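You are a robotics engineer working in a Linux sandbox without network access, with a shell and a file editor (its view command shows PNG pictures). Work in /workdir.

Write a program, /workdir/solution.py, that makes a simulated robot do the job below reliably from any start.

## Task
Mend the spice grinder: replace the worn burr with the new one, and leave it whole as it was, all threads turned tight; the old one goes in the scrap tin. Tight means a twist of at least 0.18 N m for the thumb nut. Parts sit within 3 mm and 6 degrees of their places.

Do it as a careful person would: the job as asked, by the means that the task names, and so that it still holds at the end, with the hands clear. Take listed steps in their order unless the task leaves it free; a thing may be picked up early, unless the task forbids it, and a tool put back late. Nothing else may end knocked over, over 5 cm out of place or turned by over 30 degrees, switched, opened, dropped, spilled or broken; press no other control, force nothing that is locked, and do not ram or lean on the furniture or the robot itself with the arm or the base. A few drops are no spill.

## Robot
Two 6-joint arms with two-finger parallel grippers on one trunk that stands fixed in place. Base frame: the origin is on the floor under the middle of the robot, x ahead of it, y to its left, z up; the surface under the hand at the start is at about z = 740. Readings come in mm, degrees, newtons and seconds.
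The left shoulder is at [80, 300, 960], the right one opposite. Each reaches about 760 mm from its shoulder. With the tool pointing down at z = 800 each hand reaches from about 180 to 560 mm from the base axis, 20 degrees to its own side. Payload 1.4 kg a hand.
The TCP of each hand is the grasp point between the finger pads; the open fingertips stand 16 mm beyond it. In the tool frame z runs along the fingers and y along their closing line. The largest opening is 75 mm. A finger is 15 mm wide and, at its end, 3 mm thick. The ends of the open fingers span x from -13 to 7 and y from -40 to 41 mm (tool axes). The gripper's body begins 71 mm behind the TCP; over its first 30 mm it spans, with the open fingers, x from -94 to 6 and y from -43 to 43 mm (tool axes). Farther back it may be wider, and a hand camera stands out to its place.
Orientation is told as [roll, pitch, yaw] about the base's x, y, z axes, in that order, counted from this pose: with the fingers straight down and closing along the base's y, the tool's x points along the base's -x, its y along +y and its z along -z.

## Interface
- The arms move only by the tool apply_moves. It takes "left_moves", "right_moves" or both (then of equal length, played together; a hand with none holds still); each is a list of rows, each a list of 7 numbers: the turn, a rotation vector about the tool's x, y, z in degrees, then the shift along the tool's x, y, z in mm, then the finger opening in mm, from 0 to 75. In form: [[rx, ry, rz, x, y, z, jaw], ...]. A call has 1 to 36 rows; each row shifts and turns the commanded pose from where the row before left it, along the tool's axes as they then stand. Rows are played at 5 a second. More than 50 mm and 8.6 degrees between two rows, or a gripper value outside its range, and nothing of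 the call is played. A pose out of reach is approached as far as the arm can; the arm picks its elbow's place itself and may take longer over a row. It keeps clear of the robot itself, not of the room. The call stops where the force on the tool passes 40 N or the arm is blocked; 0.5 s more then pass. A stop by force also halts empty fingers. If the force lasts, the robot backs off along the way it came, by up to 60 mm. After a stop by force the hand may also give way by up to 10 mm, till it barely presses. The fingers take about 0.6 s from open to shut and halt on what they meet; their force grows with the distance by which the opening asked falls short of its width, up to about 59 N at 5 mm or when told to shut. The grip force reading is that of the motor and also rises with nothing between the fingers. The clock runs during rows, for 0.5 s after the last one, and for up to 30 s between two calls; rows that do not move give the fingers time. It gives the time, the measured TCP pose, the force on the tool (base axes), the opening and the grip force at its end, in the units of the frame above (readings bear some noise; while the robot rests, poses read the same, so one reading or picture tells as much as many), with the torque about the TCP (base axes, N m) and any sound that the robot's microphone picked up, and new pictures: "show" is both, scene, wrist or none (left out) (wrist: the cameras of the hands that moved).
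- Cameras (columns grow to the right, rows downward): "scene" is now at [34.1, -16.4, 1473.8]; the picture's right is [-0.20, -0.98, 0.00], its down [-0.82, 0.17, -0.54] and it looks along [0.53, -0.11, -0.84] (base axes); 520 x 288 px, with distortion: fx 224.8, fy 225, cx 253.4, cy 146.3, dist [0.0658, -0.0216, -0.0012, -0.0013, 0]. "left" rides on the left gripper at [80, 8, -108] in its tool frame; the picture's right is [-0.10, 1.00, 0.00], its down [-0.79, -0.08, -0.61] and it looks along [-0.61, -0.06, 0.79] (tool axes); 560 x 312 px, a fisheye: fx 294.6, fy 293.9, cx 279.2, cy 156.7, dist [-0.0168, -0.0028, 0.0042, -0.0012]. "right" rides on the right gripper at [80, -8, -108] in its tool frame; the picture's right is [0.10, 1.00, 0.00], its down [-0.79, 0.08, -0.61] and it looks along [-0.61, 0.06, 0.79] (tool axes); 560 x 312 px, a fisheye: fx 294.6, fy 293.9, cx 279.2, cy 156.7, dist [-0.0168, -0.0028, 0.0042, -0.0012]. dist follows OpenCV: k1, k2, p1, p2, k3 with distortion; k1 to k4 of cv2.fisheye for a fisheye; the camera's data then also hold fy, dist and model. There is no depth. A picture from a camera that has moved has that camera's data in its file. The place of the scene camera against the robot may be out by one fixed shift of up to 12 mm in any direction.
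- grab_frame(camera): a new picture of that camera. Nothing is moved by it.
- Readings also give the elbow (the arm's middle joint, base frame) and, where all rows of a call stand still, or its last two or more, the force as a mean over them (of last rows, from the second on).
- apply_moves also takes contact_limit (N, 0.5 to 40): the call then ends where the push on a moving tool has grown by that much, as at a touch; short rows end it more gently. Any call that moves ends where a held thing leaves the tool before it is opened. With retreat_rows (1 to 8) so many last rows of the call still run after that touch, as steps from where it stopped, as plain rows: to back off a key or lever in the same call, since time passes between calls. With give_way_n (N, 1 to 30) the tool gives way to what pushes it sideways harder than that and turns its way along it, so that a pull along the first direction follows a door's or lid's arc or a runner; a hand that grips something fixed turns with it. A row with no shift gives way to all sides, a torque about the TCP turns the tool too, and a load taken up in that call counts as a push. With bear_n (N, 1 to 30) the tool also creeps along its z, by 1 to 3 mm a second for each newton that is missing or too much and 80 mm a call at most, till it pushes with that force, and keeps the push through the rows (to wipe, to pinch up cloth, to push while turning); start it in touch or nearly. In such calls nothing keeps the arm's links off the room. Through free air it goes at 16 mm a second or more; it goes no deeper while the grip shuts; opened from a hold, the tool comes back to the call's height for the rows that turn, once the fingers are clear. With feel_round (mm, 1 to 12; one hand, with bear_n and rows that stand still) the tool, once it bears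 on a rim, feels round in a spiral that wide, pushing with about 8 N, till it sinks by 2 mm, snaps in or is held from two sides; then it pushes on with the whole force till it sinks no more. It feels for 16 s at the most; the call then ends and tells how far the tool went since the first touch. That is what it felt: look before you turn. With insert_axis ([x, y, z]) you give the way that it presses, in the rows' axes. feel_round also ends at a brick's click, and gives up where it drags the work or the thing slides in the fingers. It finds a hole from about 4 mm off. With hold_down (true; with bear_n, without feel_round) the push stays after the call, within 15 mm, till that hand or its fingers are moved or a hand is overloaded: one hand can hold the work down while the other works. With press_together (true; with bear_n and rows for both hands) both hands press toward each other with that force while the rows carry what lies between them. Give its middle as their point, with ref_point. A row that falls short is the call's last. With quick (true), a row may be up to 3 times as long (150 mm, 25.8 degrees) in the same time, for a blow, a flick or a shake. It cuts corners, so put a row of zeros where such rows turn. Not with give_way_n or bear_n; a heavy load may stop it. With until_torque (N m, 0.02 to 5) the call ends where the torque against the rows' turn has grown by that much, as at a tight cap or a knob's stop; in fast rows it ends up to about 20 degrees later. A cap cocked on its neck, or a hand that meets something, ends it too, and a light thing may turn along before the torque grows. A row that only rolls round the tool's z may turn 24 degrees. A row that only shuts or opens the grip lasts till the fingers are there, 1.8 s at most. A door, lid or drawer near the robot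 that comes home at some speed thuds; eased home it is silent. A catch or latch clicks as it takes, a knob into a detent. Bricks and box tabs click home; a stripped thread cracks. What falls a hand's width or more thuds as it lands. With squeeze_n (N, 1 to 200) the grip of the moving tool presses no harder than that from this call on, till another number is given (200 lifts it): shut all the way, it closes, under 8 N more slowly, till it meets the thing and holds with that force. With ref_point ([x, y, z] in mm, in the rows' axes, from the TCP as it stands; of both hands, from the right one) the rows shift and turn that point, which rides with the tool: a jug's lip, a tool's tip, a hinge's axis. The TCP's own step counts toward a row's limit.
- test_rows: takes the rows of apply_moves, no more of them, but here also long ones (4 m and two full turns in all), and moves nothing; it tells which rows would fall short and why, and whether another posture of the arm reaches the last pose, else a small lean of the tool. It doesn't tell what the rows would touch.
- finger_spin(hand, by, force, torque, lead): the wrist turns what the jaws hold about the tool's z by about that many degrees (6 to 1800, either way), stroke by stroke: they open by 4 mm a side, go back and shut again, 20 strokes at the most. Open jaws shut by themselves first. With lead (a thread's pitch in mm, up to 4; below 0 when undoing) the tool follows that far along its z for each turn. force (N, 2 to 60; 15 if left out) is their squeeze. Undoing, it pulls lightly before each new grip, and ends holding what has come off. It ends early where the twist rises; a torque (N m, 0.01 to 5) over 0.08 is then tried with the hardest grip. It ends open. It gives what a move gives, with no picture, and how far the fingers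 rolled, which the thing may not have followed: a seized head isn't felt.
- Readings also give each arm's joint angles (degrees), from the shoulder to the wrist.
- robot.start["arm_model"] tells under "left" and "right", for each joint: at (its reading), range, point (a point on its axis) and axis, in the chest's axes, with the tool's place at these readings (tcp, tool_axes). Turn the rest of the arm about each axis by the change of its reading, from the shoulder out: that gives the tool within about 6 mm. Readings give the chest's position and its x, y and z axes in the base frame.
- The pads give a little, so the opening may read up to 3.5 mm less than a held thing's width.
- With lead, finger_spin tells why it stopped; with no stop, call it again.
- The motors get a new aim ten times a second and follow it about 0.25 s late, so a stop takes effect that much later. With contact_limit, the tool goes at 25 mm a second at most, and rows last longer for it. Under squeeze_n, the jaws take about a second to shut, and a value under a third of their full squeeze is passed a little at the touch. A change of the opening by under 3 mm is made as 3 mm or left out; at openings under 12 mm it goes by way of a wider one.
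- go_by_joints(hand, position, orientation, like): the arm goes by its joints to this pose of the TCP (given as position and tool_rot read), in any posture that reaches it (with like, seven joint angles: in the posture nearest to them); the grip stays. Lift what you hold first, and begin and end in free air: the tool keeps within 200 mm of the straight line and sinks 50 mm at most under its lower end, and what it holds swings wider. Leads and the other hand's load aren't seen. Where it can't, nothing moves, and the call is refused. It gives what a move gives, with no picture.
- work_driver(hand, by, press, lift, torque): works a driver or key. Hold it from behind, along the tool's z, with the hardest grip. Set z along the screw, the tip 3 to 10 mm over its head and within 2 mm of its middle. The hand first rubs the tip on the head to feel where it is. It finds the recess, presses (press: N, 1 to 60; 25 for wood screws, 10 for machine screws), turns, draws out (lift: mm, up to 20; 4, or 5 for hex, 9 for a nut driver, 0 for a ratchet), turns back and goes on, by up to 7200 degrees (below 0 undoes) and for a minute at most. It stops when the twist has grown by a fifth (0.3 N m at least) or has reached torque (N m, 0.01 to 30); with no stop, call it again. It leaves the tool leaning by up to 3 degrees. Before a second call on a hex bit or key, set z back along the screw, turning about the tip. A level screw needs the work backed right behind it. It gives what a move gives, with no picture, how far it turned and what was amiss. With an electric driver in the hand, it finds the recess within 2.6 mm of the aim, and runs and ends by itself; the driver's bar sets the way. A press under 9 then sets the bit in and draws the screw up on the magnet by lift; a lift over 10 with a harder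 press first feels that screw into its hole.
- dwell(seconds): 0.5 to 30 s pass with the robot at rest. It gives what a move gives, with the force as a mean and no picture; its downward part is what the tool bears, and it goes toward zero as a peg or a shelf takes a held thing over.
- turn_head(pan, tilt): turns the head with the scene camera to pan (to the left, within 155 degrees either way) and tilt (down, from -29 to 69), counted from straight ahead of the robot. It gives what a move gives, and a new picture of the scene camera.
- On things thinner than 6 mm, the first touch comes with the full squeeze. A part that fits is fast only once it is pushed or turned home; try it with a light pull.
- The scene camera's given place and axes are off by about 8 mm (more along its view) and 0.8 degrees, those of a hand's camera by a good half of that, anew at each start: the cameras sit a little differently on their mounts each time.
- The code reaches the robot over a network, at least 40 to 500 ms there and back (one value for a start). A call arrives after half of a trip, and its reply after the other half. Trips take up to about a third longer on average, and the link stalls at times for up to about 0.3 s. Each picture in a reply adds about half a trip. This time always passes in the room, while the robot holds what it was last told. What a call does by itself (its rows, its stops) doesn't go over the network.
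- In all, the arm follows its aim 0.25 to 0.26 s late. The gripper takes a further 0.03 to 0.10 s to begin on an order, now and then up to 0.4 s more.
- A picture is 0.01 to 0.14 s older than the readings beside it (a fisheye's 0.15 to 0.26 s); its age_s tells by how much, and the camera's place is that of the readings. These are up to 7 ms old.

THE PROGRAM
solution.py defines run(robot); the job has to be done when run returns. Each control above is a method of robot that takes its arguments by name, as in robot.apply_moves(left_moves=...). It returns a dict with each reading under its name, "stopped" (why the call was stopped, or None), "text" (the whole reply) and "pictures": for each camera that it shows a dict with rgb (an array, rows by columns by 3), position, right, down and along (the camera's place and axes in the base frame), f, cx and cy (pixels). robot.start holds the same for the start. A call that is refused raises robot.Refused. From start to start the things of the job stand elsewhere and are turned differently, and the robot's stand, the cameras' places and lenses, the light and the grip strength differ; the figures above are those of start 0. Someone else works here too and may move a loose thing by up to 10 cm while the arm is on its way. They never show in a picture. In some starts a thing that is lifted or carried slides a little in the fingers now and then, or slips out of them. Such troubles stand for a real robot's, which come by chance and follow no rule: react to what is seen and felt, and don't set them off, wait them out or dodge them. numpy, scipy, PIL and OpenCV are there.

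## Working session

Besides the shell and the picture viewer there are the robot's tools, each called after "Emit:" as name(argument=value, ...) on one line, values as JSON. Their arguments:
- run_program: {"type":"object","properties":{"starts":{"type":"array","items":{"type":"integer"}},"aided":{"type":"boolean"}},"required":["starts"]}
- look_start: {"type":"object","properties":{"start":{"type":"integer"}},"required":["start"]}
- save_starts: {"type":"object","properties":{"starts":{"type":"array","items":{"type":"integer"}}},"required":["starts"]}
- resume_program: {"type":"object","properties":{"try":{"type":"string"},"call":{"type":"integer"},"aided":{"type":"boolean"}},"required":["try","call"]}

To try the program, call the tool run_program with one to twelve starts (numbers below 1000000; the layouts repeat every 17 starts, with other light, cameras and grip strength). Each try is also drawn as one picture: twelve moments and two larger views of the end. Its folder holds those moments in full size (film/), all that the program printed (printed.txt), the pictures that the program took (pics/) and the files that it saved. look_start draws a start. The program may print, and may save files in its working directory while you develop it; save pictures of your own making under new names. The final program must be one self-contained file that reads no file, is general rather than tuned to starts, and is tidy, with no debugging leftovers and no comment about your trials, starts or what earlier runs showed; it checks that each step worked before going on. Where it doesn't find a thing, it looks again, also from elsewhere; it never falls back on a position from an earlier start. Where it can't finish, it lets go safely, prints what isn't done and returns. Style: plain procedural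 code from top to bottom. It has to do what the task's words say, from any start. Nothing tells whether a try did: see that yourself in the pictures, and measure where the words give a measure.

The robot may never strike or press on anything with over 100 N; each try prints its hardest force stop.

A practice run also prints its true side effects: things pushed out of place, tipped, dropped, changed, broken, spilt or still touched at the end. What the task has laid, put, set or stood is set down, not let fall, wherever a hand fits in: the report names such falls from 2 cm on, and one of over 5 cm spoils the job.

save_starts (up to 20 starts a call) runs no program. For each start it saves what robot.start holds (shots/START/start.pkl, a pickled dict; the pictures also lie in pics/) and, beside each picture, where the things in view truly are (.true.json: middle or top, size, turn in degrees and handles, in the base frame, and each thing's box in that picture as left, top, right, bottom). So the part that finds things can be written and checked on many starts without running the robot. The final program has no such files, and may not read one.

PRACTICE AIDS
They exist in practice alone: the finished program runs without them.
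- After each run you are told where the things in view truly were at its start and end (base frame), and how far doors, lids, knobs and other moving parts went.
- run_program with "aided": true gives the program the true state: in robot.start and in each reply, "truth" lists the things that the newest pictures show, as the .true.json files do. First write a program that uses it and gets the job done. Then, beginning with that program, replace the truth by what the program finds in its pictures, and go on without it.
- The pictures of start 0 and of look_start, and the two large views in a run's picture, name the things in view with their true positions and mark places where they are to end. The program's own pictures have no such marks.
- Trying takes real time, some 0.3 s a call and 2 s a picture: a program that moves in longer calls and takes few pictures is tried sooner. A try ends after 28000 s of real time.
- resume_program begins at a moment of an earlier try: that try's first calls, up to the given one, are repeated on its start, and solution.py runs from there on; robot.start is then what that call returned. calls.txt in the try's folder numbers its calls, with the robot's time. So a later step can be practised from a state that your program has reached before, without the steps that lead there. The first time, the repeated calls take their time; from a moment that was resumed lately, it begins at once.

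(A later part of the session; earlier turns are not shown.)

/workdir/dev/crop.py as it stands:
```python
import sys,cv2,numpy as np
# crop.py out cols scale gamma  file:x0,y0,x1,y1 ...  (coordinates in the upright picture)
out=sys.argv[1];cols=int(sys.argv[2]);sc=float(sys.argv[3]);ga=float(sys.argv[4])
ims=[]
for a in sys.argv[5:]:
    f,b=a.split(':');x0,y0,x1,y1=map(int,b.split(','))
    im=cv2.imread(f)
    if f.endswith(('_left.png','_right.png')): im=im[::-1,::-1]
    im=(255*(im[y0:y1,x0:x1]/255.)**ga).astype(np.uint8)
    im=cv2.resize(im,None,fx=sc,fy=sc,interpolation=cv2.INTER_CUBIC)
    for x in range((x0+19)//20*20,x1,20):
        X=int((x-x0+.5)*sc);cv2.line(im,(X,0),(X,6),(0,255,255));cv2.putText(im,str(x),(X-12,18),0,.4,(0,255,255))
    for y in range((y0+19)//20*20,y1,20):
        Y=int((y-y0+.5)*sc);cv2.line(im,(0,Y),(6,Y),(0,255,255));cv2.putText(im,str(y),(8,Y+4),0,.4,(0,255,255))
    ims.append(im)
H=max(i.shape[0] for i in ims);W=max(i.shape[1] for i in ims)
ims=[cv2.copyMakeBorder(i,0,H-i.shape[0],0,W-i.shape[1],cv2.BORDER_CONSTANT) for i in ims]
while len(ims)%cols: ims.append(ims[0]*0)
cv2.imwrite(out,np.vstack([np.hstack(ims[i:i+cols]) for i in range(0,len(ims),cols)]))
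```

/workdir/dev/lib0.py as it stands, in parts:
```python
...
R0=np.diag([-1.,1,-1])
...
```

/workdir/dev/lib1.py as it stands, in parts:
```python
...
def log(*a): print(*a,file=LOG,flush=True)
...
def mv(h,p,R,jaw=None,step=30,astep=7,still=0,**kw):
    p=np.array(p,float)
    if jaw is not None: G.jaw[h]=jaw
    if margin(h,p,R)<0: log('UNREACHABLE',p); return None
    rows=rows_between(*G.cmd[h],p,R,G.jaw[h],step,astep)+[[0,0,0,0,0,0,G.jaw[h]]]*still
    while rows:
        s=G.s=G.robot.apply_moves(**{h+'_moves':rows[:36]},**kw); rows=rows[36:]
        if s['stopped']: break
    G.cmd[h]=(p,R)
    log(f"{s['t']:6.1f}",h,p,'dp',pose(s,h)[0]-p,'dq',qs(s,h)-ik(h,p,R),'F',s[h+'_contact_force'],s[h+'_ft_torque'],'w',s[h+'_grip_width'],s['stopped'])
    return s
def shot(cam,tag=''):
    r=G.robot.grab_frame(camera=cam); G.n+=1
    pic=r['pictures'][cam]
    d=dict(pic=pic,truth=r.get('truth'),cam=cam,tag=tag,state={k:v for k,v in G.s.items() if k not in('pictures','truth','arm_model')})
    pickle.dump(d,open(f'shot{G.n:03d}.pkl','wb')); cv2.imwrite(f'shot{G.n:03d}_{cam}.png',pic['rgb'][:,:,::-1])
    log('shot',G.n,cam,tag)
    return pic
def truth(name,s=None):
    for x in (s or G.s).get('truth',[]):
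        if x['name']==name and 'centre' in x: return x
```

View /tmp/m1.png

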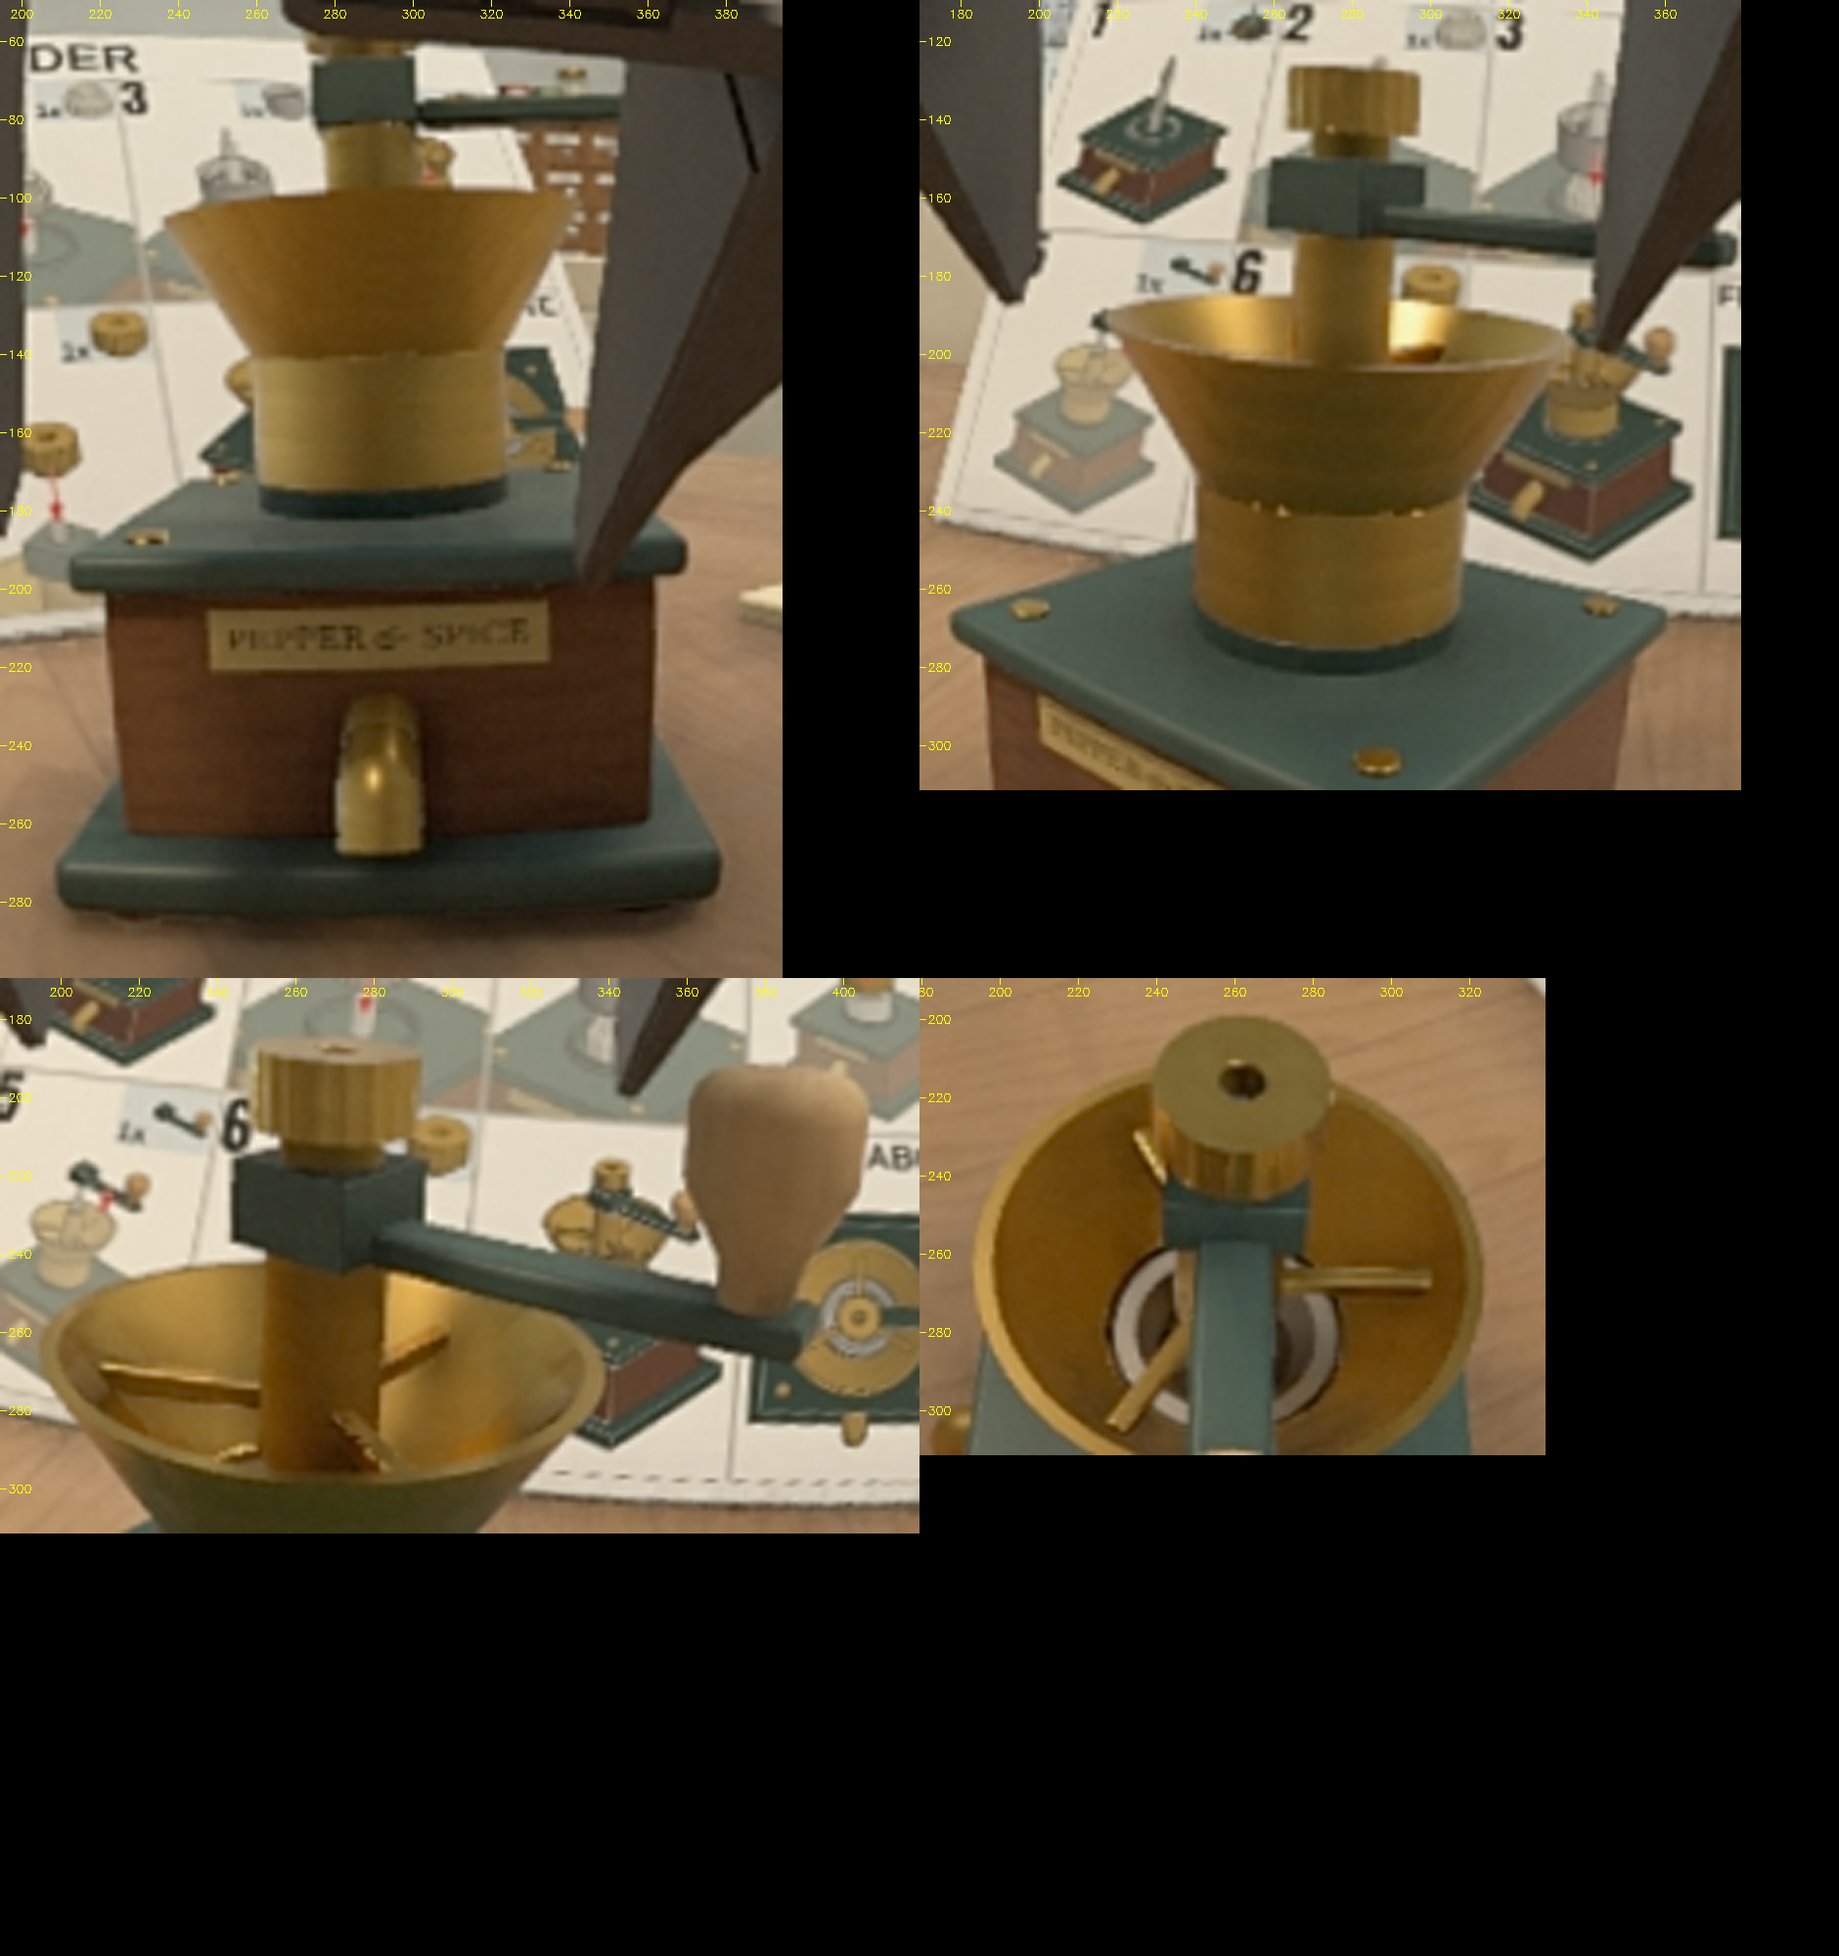

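```bash
cd /workdir/runs/005_start0;  python3 /workdir/dev/crop.py /tmp/m3.png 2 2.2 0.55 shot001_right.png:80,0,480,220 shot003_right.png:80,0,480,220 shot005_right.png:80,0,480,220 shot006_left.png:80,0,480,220
```

```text
(no output)
```

View /tmp/m3.png

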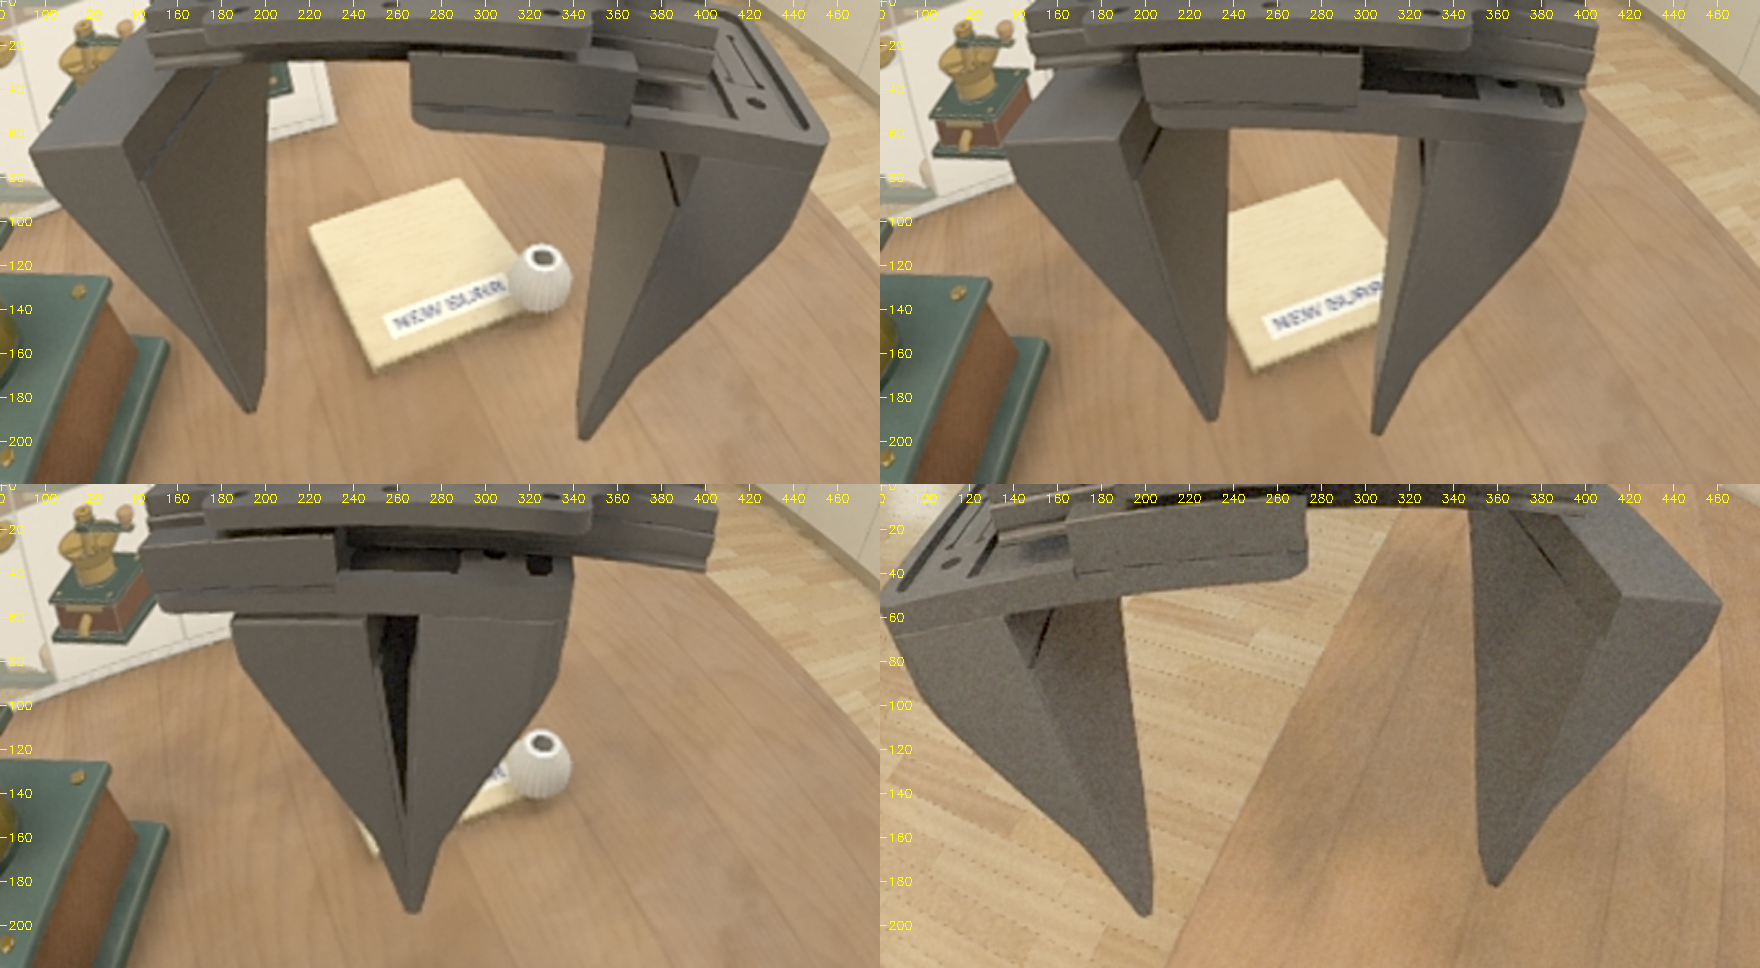

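```bash
cd /workdir
cat > dev/vis.py <<'EOF'
import numpy as np, cv2
from scipy.spatial import ConvexHull
from scipy.spatial.transform import Rotation


def frame(p=(0, 0, 0), R=np.eye(3)):
    T = np.eye(4)
    T[:3, :3], T[:3, 3] = R, p
    return T


def turn(axis, degrees):
    return Rotation.from_euler(axis, degrees, degrees=True).as_matrix()


def apply(T, points):
    return np.asarray(points, float) @ T[:3, :3].T + T[:3, 3]


def unit(v):
    v = np.asarray(v, float)
    return v / np.maximum(np.linalg.norm(v, axis=-1, keepdims=True), 1e-9)


inv = np.linalg.inv


def camera_pose(pic):
    axes = np.column_stack([pic["right"], pic["down"], pic["along"]])
    return frame(pic["position"], Rotation.from_matrix(axes).as_matrix())


def project(pic, X):
    """Pixels of points given in the camera's frame."""
    k = pic["dist"]
    x, y, z = X[..., 0], X[..., 1], X[..., 2]
    if pic["model"] == "fisheye":
        rho = np.maximum(np.hypot(x, y), 1e-9)
        t = np.arctan2(rho, z)
        t2 = np.minimum(t * t, 2.0)
        s = t * (1 + t2 * (k[0] + t2 * (k[1] + t2 * (k[2] + t2 * k[3])))) / rho
        u, v = x * s, y * s
    else:
        x, y = x / np.maximum(z, 1e-3), y / np.maximum(z, 1e-3)
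        r2 = np.minimum(x * x + y * y, 2.5)
        s = 1 + r2 * (k[0] + r2 * (k[1] + r2 * k[4]))
        u = x * s + 2 * k[2] * x * y + k[3] * (r2 + 2 * x * x)
        v = y * s + 2 * k[3] * x * y + k[2] * (r2 + 2 * y * y)
    return np.stack([pic["cx"] + pic["f"] * u, pic["cy"] + pic["fy"] * v], -1)


def rays(pic, pixels):
    """Unit directions, in the camera's frame, through pixels."""
    K = np.array([[pic["f"], 0, pic["cx"]], [0, pic["fy"], pic["cy"]], [0, 0, 1]])
    uv = np.asarray(pixels, float).reshape(-1, 1, 2)
    undo = cv2.fisheye.undistortPoints if pic["model"] == "fisheye" else cv2.undistortPoints
    xy = undo(uv, K, np.asarray(pic["dist"], float)).reshape(-1, 2)
    return unit(np.column_stack([xy, np.ones(len(xy))]))


def solid(points, colour, creases=True):
    """A convex piece: its bounding planes, and its edges with the two faces that meet there."""
    hull = ConvexHull(points)
    planes = hull.equations
    edges = [(np.delete(hull.simplices[i], k), i, j)
             for i, row in enumerate(hull.neighbors) for k, j in enumerate(row)
             if i < j and planes[i, :3] @ planes[j, :3] < 0.99999]
    ends = hull.points[np.array([e[0] for e in edges])]
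    first, second = planes[[e[1] for e in edges], :3], planes[[e[2] for e in edges], :3]
    middle = (hull.min_bound + hull.max_bound) / 2
    return dict(a=ends[:, 0], b=ends[:, 1], n1=first, n2=second, colour=colour,
                sharp=((first * second).sum(1) < 0.5) & creases,
                planes=np.unique(planes.round(5), axis=0), middle=middle,
                radius=np.linalg.norm(hull.points - middle, axis=1).max())


def lathe(profile, colour, at=(0, 0), creases=True, sides=40):
    t = np.arange(sides) * 2 * np.pi / sides
    points = [np.column_stack([at[0] + r * np.cos(t), at[1] + r * np.sin(t), np.full(sides, z)])
              for r, z in profile]
    return solid(np.vstack(points), colour, creases)


def block(low, high, colour, rounding=0.0, creases=True):
    points = []
    steps = np.radians([0, 30, 60, 90])
    octant = np.array([[np.cos(a) * np.cos(b), np.sin(a) * np.cos(b), np.sin(b)] for a in steps for b in steps])
    for side in np.ndindex(2, 2, 2):
        sign = 2 * np.array(side) - 1
        points.append(np.where(side, high, low) + sign * rounding * (octant - 1))
    return solid(np.unique(np.vstack(points).round(4), axis=0), colour, creases)


def hidden(points, eye, solids):
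    """Which points lie behind one of the solids as seen from the eye (all in the solids' frame)."""
    way = eye - points
    length = np.linalg.norm(way, axis=1)
    way = way / length[:, None]
    out = np.zeros(len(points), bool)
    for s in solids:
        near = np.flatnonzero(np.linalg.norm(np.cross(s["middle"] - points, way), axis=1) < s["radius"])
        normals, offsets = s["planes"][:, :3], s["planes"][:, 3] + 0.15
        slope = way[near] @ normals.T
        slope[np.abs(slope) < 1e-9] = 1e-9
        t = -(points[near] @ normals.T + offsets) / slope
        enter = np.maximum(np.where(slope < 0, t, -1e9).max(1), 0)
        leave = np.minimum(np.where(slope > 0, t, 1e9).min(1), length[near])
        out[near] |= enter < leave
    return out


def outline(solids, eye, spacing=0.012):
    """Points along the edges that can show from the eye: place, direction, outward normal, colour."""
    found = []
    for index, s in enumerate(solids):
        if s["colour"] is None:
            continue
        front1, front2 = (((eye - s["a"]) * s[n]).sum(1) > 0 for n in ("n1", "n2"))
        rim = front1 != front2
        use = np.flatnonzero(rim | (front1 & front2 & s["sharp"]))
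        a, d = s["a"][use], s["b"][use] - s["a"][use]
        angle = np.linalg.norm(np.cross(unit(a - eye), unit(a + d - eye)), axis=1)
        total = np.concatenate([[0], np.cumsum(angle)])
        marks = np.arange(spacing / 2, total[-1], spacing)
        k = np.searchsorted(total, marks) - 1
        place = a[k] + d[k] * ((marks - total[k]) / angle[k])[:, None]
        found.append(np.column_stack([place, unit(d[k]), unit(s["n1"] + s["n2"])[use][k],
                                      np.where(rim[use][k], s["colour"], 0), np.full(len(k), index)]))
    return np.vstack(found)
EOF
cat > dev/fing0.py <<'EOF'
import sys;sys.path.insert(0,'dev')
from vis import *
import pickle
from scipy.optimize import least_squares
np.set_printoptions(precision=1,suppress=True,linewidth=200)
pic=pickle.load(open('runs/005_start0/shot001.pkl','rb'))['pic']
al=unit([-0.609,0.06,0.791]);ri=unit([0.098,0.995,0]);ri=unit(ri-al*(ri@al));C=frame([79.7,-7.8,-108.4],np.column_stack([ri,np.cross(al,ri),al]))
obs={'A tip out':(1,[(75,190.5,186.5),(35,229,190.5),(0,263.5,194)]),'A tip in':(1,[(75,195,186.5),(35,233.5,190.5),(0,267,194)]),'A far tip':(1,[(75,199.5,173),(35,237,177)]),
'A o1':(1,[(75,170,158),(35,212,160),(0,246,161)]),'A o2':(1,[(75,100,82),(35,144,82),(0,188,82)]),'A o3':(1,[(75,93,67),(35,137,65),(0,185,62)]),
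'A near in':(1,[(75,135,66),(35,188,64),(0,245,61)]),
'B tip out':(-1,[(75,347,199.5),(35,308,197.5),(0,270,194)]),'B o1':(-1,[(75,368,170),(35,325,166),(0,280,163)]),'B o2':(-1,[(75,434,109),(35,386,96),(0,332,88)]),'B o3':(-1,[(75,451,76),(35,395,72),(0,337,63)]),'B o4':(-1,[(75,456,61),(35,400,52)]),
'B slider':(-1,[(75,268,56),(35,204,56),(0,153,57)]),'B near in':(-1,[(75,397,71),(35,333,65),(0,270,60)])}
for n,(sg,o) in obs.items():
    o=np.array(o);uv=np.column_stack([559-o[:,1],311-o[:,2]])
    f=lambda x:(project(pic,apply(inv(C),x+np.outer(o[:,0]*sg/2,[0,1,0])))-uv).ravel()
    r=least_squares(f,[0,0,0.]);print(n,r.x,np.abs(r.fun).max().round(1))
for n,sg,o in [('A far',1,[(75,199.5,173),(75,201,28),(35,237,177),(35,238,58)]),('B far',-1,[(75,342,186),(75,355,65),(35,304,183),(35,315,61)])]:
    for w,u,v in o:
        d=C[:3,:3]@rays(pic,[559-u,311-v])[0];t=(sg*w/2-C[1,3])/d[1];print(n,w,C[:3,3]+t*d)
EOF
python3 dev/fing0.py
```

```text
A tip out [ 9.5  6.9 15.2] 0.4
A tip in [ 7.8  5.4 17.7] 0.7
A far tip [ 1.6  3.9 14.2] 0.2
A o1 [ 3.5 14.7 -1.2] 2.0
A o2 [  8.4  29.3 -51.1] 1.0
A o3 [  9.6  28.2 -59.5] 0.9
A near in [  9.6   9.4 -59.4] 2.4
B tip out [ 9.2  3.6 15.2] 1.2
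B o1 [ 7.6 -1.3 -8.8] 2.2
B o2 [  4.6 -17.8 -46.7] 5.0
B o3 [  7.1 -17.6 -60.1] 3.0
B o4 [  3.1 -19.2 -64.5] 0.8
B slider [  7.3  40.2 -60.6] 0.7
B near in [  8.8   1.8 -60.5] 1.4
A far 75 [ 7.8 37.5  4.3]
A far 75 [-31.   37.5 -50.1]
A far 35 [12.2 17.5 -2.3]
A far 35 [-13.6  17.5 -45.7]
B far 75 [-19.4 -37.5  48.1]
B far 75 [-63.7 -37.5 -12.6]
B far 35 [-95.8 -17.5 168.3]
B far 35 [-143.6  -17.5   40.6]
```

```bash
cd /workdir; cat >> dev/vis.py <<'EOF'


def sample(image, uv):
    shape = uv.shape[:-1]
    flat = uv.reshape(shape[0], -1, 2).astype(np.float32)
    return cv2.remap(image, flat[..., 0], flat[..., 1], cv2.INTER_CUBIC,
                     borderMode=cv2.BORDER_REPLICATE).reshape(*shape, -1)
EOF
cat > dev/fing1.py <<'EOF'
import sys;sys.path.insert(0,'dev')
from vis import *
import pickle,glob
from scipy.optimize import least_squares
np.set_printoptions(precision=2,suppress=True,linewidth=200)
al=unit([-0.609,0.06,0.791]);ri=unit([0.098,0.995,0]);ri=unit(ri-al*(ri@al));CR=frame([79.7,-7.8,-108.4],np.column_stack([ri,np.cross(al,ri),al]))
M=np.diag([1.,-1,1,1]);CL=M@CR@np.diag([-1.,1,1,1])
NOM={'right':CR,'left':CL}
cams=[]
for r in sorted(glob.glob('runs/005_*')):
    S=[pickle.load(open(f,'rb')) for f in sorted(glob.glob(r+'/shot*.pkl'))]
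    for h in ('right','left'): cams.append((h,[(s['pic'],s['state'][h+'_grip_width']) for s in S if s['cam']==h]))
V0=dict(At=[7,2.8,16],A1=[7,8,-4],A2=[7,25,-51],A3=[7,24,-60],Af=[0,0,16],Ab=[-35,0,-40],Ai=[7,0,16],
        Bt=[7,-2.8,16],B1=[7,-7,-5],B2=[7,-22,-47],B3=[7,-22,-60],Bf=[0,0,16],Bb=[-25,0,-25],Bi=[7,0,16],S0=[7,33,-60.5],S1=[7,10,-60.5],R0=[6,25,-71],R1=[6,5,-71])
names=list(V0);X0=np.array([V0[n] for n in names],float)
SIG=np.array([[.01 if V0[n][0]==7 else 5,3,3] for n in names])
for n in('Af','Ab','Bf','Bb','Ai','Bi'): SIG[names.index(n),1]=.05
for n in('At','Bt','Ai','Bi'): SIG[names.index(n),2]=.01
for n in('R0','R1'): SIG[names.index(n),0]=.5
E=[('At','A1',1,0,10),('A1','A2',1,0,25),('Af','Ab',1,30,25),('Ai','At',1,0,2),('Ai','Af',1,30,3),('Bt','B1',-1,0,10),('B1','B2',-1,0,25),('Bf','Bb',-1,30,20),('Bi','Bt',-1,0,2),('Bi','Bf',-1,50,3),('S0','S1',-1,70,8),('R0','R1',0,70,8)]
def pts(X,w,h):
    P=[];Q=[];I=[]
    for k,(a,b,sg,wmin,n) in enumerate(E):
        if w<wmin: continue
        t=((np.arange(n)+.5)/n*.9+.05)[:,None] if n>3 else np.linspace(.35,.65,n)[:,None]
        A,B=X[names.index(a)],X[names.index(b)]
        p=A+(B-A)*t+[0,sg*w/2,0];P.append(p);Q.append(p+unit(B-A)*.5);I+= [k]*n
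    m=np.array([1,1 if h=='right' else -1,1])
    return np.vstack(P)*m,np.vstack(Q)*m,np.array(I)
def cam(h,x): return frame(NOM[h][:3,3]+x[:3],Rotation.from_rotvec(x[3:],degrees=True).as_matrix()@NOM[h][:3,:3])
def uvn(pic,C,P,Q):
    u=project(pic,apply(inv(C),P));t=unit(project(pic,apply(inv(C),Q))-u);return u,np.column_stack([-t[:,1],t[:,0]]),t
xs=np.zeros((len(cams),6));X=X0.copy()
for ci,(h,L) in enumerate(cams):
    pic,w=L[0];g=cv2.GaussianBlur(pic['rgb'].astype(np.float32),(0,0),1.0).sum(2);G=np.hypot(cv2.Sobel(g,5,1,0),cv2.Sobel(g,5,0,1));G=np.minimum(G,150)
    u,n,t=uvn(pic,NOM[h],*pts(X,w,h)[:2]);best=max(((sample(G,(u+[a,b])[None])).sum(),a,b) for a in range(-25,26) for b in range(-25,26))
    xs[ci]=least_squares(lambda x:np.r_[(uvn(pic,cam(h,x),*pts(X,w,h)[:2])[0]-u-best[1:]).ravel()/3,x/[3,3,3,.5,.5,.5]],np.zeros(6)).x
for it,rg in enumerate([6,5,4,3,2,2,2]):
    obs=[]
    for ci,(h,L) in enumerate(cams):
        for pic,w in L:
            P,Q,I=pts(X,w,h);u,n,t=uvn(pic,cam(h,xs[ci]),P,Q)
            s=np.arange(-rg-1,rg+1.01,.25)
            im=cv2.GaussianBlur(pic['rgb'].astype(np.float32),(0,0),.6)
            pr=sample(im,u[:,None]+s[None,:,None]*n[:,None])
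            g=np.linalg.norm(pr[:,8:]-pr[:,:-8],axis=2);k=g.argmax(1);d=s[4:-4][k]
            obs.append((ci,pic,w,u+n*d[:,None],n,np.clip(g.max(1)/40,0,1)*(np.abs(d)<rg),I))
    def res(v,split=False):
        Xv=v[:X0.size].reshape(-1,3);xv=v[X0.size:].reshape(-1,6);out=[]
        for ci,pic,w,tg,n,wt,I in obs:
            h=cams[ci][0];P=pts(Xv,w,h)[0]
            out.append(((project(pic,apply(inv(cam(h,xv[ci])),P))-tg)*n).sum(1)*wt/.4)
        if split: return out
        r=np.concatenate(out);r=r/(1+r*r/4)**.25
        return np.r_[r,((Xv-X0)/SIG).ravel(),(xv/[4,4,4,1,1,1]).ravel()]
    r=least_squares(res,np.r_[X.ravel(),xs.ravel()],max_nfev=8,x_scale='jac');X=r.x[:X0.size].reshape(-1,3);xs=r.x[X0.size:].reshape(-1,6)
    print(it,np.median(np.abs(np.concatenate(res(r.x,True))))*.4)
for n,x in zip(names,X): print(n,x)
print(np.array([h for h,_ in cams]));print(xs);print(xs.mean(0))
R=res(r.x,True);II=np.concatenate([o[6] for o in obs]);R=np.concatenate(R)*.4
print([(E[k][:2],round(float(np.median(np.abs(R[II==k]))),2)) for k in range(len(E))])
pickle.dump((names,X,xs),open('dev/fing.pkl','wb'))
EOF
time python3 dev/fing1.py
```

```text
0 0.344875051562115
1 0.3675038540321974
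2 0.3507914870963527
3 0.2823548937408087
4 0.26641224523195073
5 0.2648350113139051
6 0.2482042036454737
At [ 6.99  2.2  16.  ]
A1 [  7.     6.57 -10.8 ]
A2 [  7.    22.89 -51.36]
A3 [  7.  24. -60.]
Af [-6.56  0.09 18.28]
Ab [-47.79   0.28 -37.37]
Ai [ 6.99 -0.05 16.  ]
Bt [ 7.01 -2.38 16.  ]
B1 [  7.    -7.56 -10.51]
B2 [  7.   -26.23 -52.6 ]
B3 [  7. -22. -60.]
Bf [-5.82 -0.02 21.86]
Bb [-27.61  -0.35 -12.01]
Bi [ 7.    0.05 16.  ]
S0 [  7.    32.88 -61.47]
S1 [  7.    10.04 -61.06]
R0 [  5.86  25.74 -71.26]
R1 [  5.33   5.88 -70.67]
['right' 'left' 'right' 'left' 'right' 'left' 'right' 'left']
[[-0.52 -7.32 -0.28 -0.99 -0.49  0.33]
 [-2.72  2.58  5.49  1.11  0.1   0.45]
 [ 4.71  1.5   4.32 -0.87 -0.03 -0.45]
 [-1.38  3.24  3.83  0.94 -0.49  0.28]
 [-1.04 -6.34 -0.51 -0.59  2.13 -2.23]
 [ 2.29  0.48  0.78  0.76  0.11 -0.16]
 [-7.41 -1.8  14.83 -0.75 -0.17 -0.03]
 [-2.97 -0.64  6.42  1.13  0.22 -0.09]]
[-1.13 -1.04  4.36  0.09  0.17 -0.24]
[(('At', 'A1'), 0.34), (('A1', 'A2'), 0.28), (('Af', 'Ab'), 0.26), (('Ai', 'At'), 0.29), (('Ai', 'Af'), 0.18), (('Bt', 'B1'), 0.27), (('B1', 'B2'), 0.18), (('Bf', 'Bb'), 0.22), (('Bi', 'Bt'), 0.29), (('Bi', 'Bf'), 0.25), (('S0', 'S1'), 0.09), (('R0', 'R1'), 0.2)]
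real	0m50.164s
user	0m56.124s
sys	0m0.176s
```

```bash
cd /workdir; cat > dev/fing2.py <<'EOF'
src=open('dev/fing1.py').read().split("xs=np.zeros")[0];exec(src)
names,X,xs=pickle.load(open('dev/fing.pkl','rb'))
ims=[]
for ci,k in [(0,0),(0,3),(4,0),(6,0)]:
    h,L=cams[ci];pic,w=L[k];u,n,t=uvn(pic,cam(h,xs[ci]),*pts(X,w,h)[:2])
    im=cv2.resize((255*(pic['rgb'][::-1,::-1,::-1]/255.)**.6).astype(np.uint8),None,fx=2.4,fy=2.4,interpolation=cv2.INTER_CUBIC)
    for p in ([559,311]-u+.5)*2.4-.5: cv2.circle(im,(int(p[0]*16),int(p[1]*16)),16,(0,0,255),-1,cv2.LINE_AA,4)
    ims.append(im[:500,200:1130])
cv2.imwrite('/tmp/m3.png',np.vstack([np.hstack(ims[:2]),np.hstack(ims[2:])]))
EOF
python3 dev/fing2.py
```

```text
(no output)
```

View /tmp/m3.png

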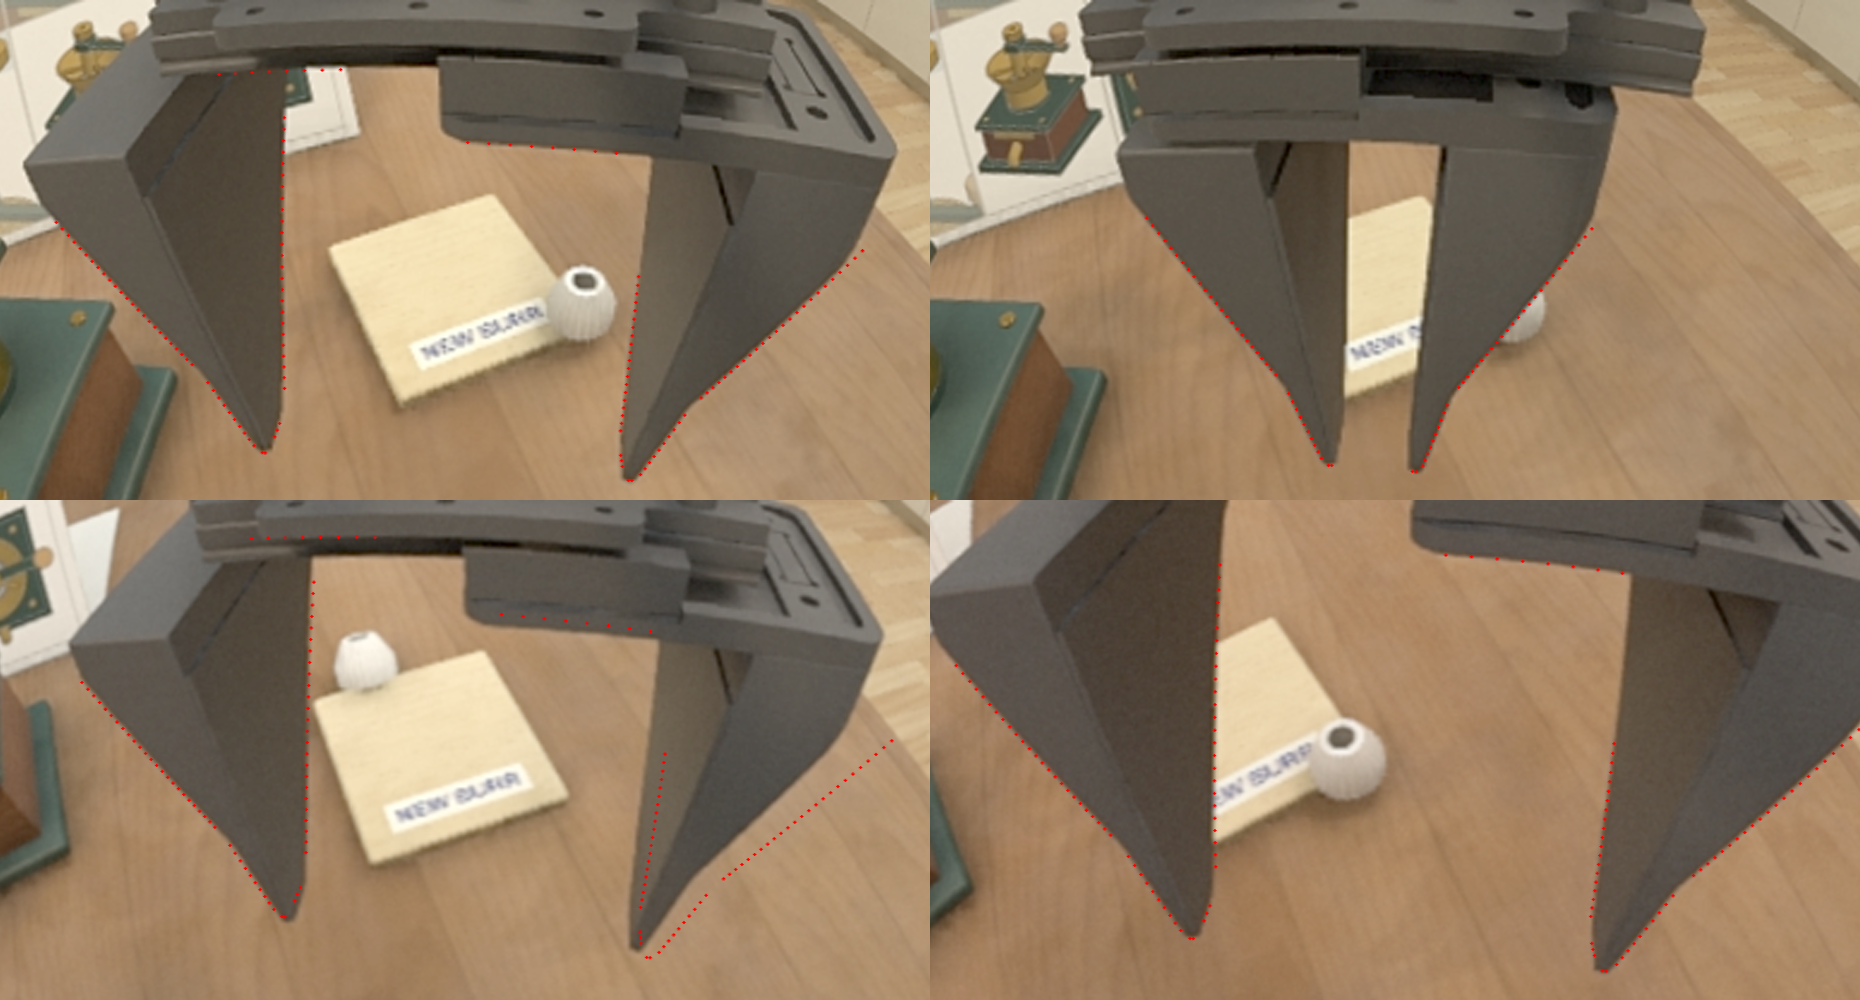

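```bash
cd /workdir; cat > dev/fing3.py <<'EOF'
src=open('dev/fing1.py').read().split("xs=np.zeros")[0];exec(src)
names,X,xs=pickle.load(open('dev/fing.pkl','rb'))
I_=names.index
X[I_('B2')]=[7,-22,-45];X[I_('Af')]=[-6,0,16];X[I_('Bf')]=[-6,0,16];X[I_('Bb')]=[-30,0,-15];X0=X.copy()
for n in('Af','Ab','Bf','Bb','Ai','Bi'): SIG[I_(n),1]=1.;X0[I_(n),1]=0
for n in('A1','A2','B1','B2'): SIG[I_(n),0]=.3
SIG[I_('Ab'),2]=SIG[I_('Bb'),2]=SIG[I_('A2'),2]=SIG[I_('B2'),2]=.05
for i in range(17):
    if i in(0,7,9,15): continue
    s=pickle.load(open(f'shots/{i}/start.pkl','rb'))
    for h in('right','left'): cams.append((h,[(s['pictures'][h],75.)]))
xs=np.zeros((len(cams),6))
for ci,(h,L) in enumerate(cams):
    pic,w=L[0];g=np.log(cv2.GaussianBlur(pic['rgb'].astype(np.float32),(0,0),1.8).sum(2)+30);G=np.dstack([cv2.Sobel(g,5,1,0),cv2.Sobel(g,5,0,1)])
    P,Q,I=pts(X,w,h);u,n,t=uvn(pic,NOM[h],P,Q)
    gr=np.stack(np.meshgrid(*[np.arange(-18,18.1,1.2)]*3),-1).reshape(-1,3)
    U=project(pic,(P[None]-NOM[h][:3,3]-gr[:,None])@NOM[h][:3,:3]);sc=np.minimum(np.abs((sample(G,U)*n).sum(2)),.8).sum(1)
    xs[ci,:3]=gr[sc.argmax()]
def rcam(ci,Xv,x,obs):
    h=cams[ci][0];C=inv(cam(h,x));out=[]
    for pic,w,tg,n,wt,I in obs[ci]: out.append(((project(pic,apply(C,pts(Xv,w,h)[0]))-tg)*n).sum(1)*wt/.3)
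    return np.concatenate(out)
for it,rg in enumerate([4,4,3,3,2,2,1.5,1.5,1.5,1.5]):
    obs=[]
    for ci,(h,L) in enumerate(cams):
        obs.append([])
        for pic,w in L:
            P,Q,I=pts(X,w,h);u,n,t=uvn(pic,cam(h,xs[ci]),P,Q)
            s=np.arange(-rg-1,rg+1.01,.125)
            im=cv2.GaussianBlur(pic['rgb'].astype(np.float32),(0,0),.7)
            pr=sample(im,u[:,None]+s[None,:,None]*n[:,None])
            g=np.linalg.norm(pr[:,16:]-pr[:,:-16],axis=2);k=g.argmax(1);d=s[8:-8][k]
            obs[-1].append((pic,w,u+n*d[:,None],n,np.clip(g.max(1)/40,0,1)*(np.abs(d)<rg),I))
    N=X.size+xs.size;H=np.zeros((N,N));b=np.zeros(N);allr=[]
    for ci in range(len(cams)):
        r=rcam(ci,X,xs[ci],obs);allr.append(r)
        J=[(rcam(ci,X+.01*np.eye(X.size)[k].reshape(-1,3),xs[ci],obs)-r)/.01 for k in range(X.size)]+[(rcam(ci,X,xs[ci]+.01*np.eye(6)[k],obs)-r)/.01 for k in range(6)]
        J=np.array(J).T;w_=1/(1+(r/(rg*1.2))**2);idx=np.r_[:X.size,X.size+6*ci:X.size+6*ci+6]
        H[np.ix_(idx,idx)]+=J.T@(J*w_[:,None]);b[idx]+=J.T@(r*w_)
    pw=1/np.r_[SIG.ravel(),np.tile([6,6,6,.7,.7,.7],len(cams))]**2
    H+=np.diag(pw);b+=pw*np.r_[(X-X0).ravel(),xs.ravel()]
    for a,c in(('Ai','Bi'),('At','Bt')):
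        v=np.zeros(N);v[3*I_(a)+1]=v[3*I_(c)+1]=30;H+=np.outer(v,v);b+=v*30*(X[I_(a),1]+X[I_(c),1])
    d=-np.linalg.solve(H,b);X=X+d[:X.size].reshape(-1,3);xs=xs+d[X.size:].reshape(-1,6)
print([round(float(np.median(np.abs(r))*.3),2) for r in allr])
for n,x in zip(names,X): print(n,x,end='; ')
print();print(xs[:8]);print(xs[0::2].mean(0),xs[1::2].mean(0),xs.std(0),np.abs(xs).max(0))
II=np.concatenate([o[5] for oo in obs for o in oo]);R=np.concatenate(allr)*.3
print([(E[k][:2],round(float(np.median(np.abs(R[II==k]))),2)) for k in range(len(E))])
pickle.dump((names,X,xs),open('dev/fing_b.pkl','wb'))
EOF
time python3 dev/fing3.py
```

```text
[0.12, 0.12, 0.12, 0.12, 0.12, 0.12, 0.12, 0.13, 0.13, 0.13, 0.13, 0.13, 0.13, 0.13, 0.12, 0.12, 0.13, 0.12, 0.12, 0.12, 0.12, 0.13, 0.12, 0.13, 0.12, 0.13, 0.13, 0.13, 0.13, 0.13, 0.12, 0.13, 0.13, 0.13]
At [ 7.    2.81 16.  ]; A1 [  7.31   7.41 -11.37]; A2 [  7.27  24.08 -51.36]; A3 [  7.  24. -60.]; Af [-5.64 -0.33 15.09]; Ab [-51.83   2.3  -37.37]; Ai [ 6.99  0.09 15.99]; Bt [ 7.01 -2.82 16.01]; B1 [  7.12  -7.58 -11.36]; B2 [  7.05 -21.62 -45.  ]; B3 [  7. -22. -60.]; Bf [-4.9   0.23 14.82]; Bb [-31.53  -0.88 -15.  ]; Bi [ 7.   -0.09 16.  ]; S0 [  7.    32.67 -62.98]; S1 [  7.     9.87 -62.98]; R0 [  5.05  28.32 -72.48]; R1 [  2.49  15.13 -71.01]; 
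[[ 0.33 -5.45 -2.98 -0.13 -0.26  0.44]
 [-1.85  0.59  2.96  0.21  0.31  0.29]
 [ 5.64  3.9   1.8   0.14  0.2  -0.21]
 [-0.48  1.31  1.24  0.05 -0.29  0.16]
 [ 8.35 -4.55 -6.8  -0.38  0.43 -0.22]
 [ 3.19 -1.87 -1.93 -0.22  0.34 -0.4 ]
 [-6.51 -0.08 12.53  0.15 -0.    0.07]
 [-2.04 -2.73  4.05  0.17  0.38 -0.25]]
[ 0.46 -0.53  2.69 -0.13  0.14  0.03] [ 0.76 -0.62 -0.18 -0.09  0.12 -0.25] [4.12 2.48 5.82 0.28 0.26 0.34] [ 9.52  5.45 12.53  0.65  0.65  0.75]
[(('At', 'A1'), 0.12), (('A1', 'A2'), 0.12), (('Af', 'Ab'), 0.13), (('Ai', 'At'), 0.25), (('Ai', 'Af'), 0.12), (('Bt', 'B1'), 0.12), (('B1', 'B2'), 0.12), (('Bf', 'Bb'), 0.23), (('Bi', 'Bt'), 0.19), (('Bi', 'Bf'), 0.12), (('S0', 'S1'), 0.12), (('R0', 'R1'), 0.13)]
real	0m23.512s
user	0m26.341s
sys	0m3.289s
```

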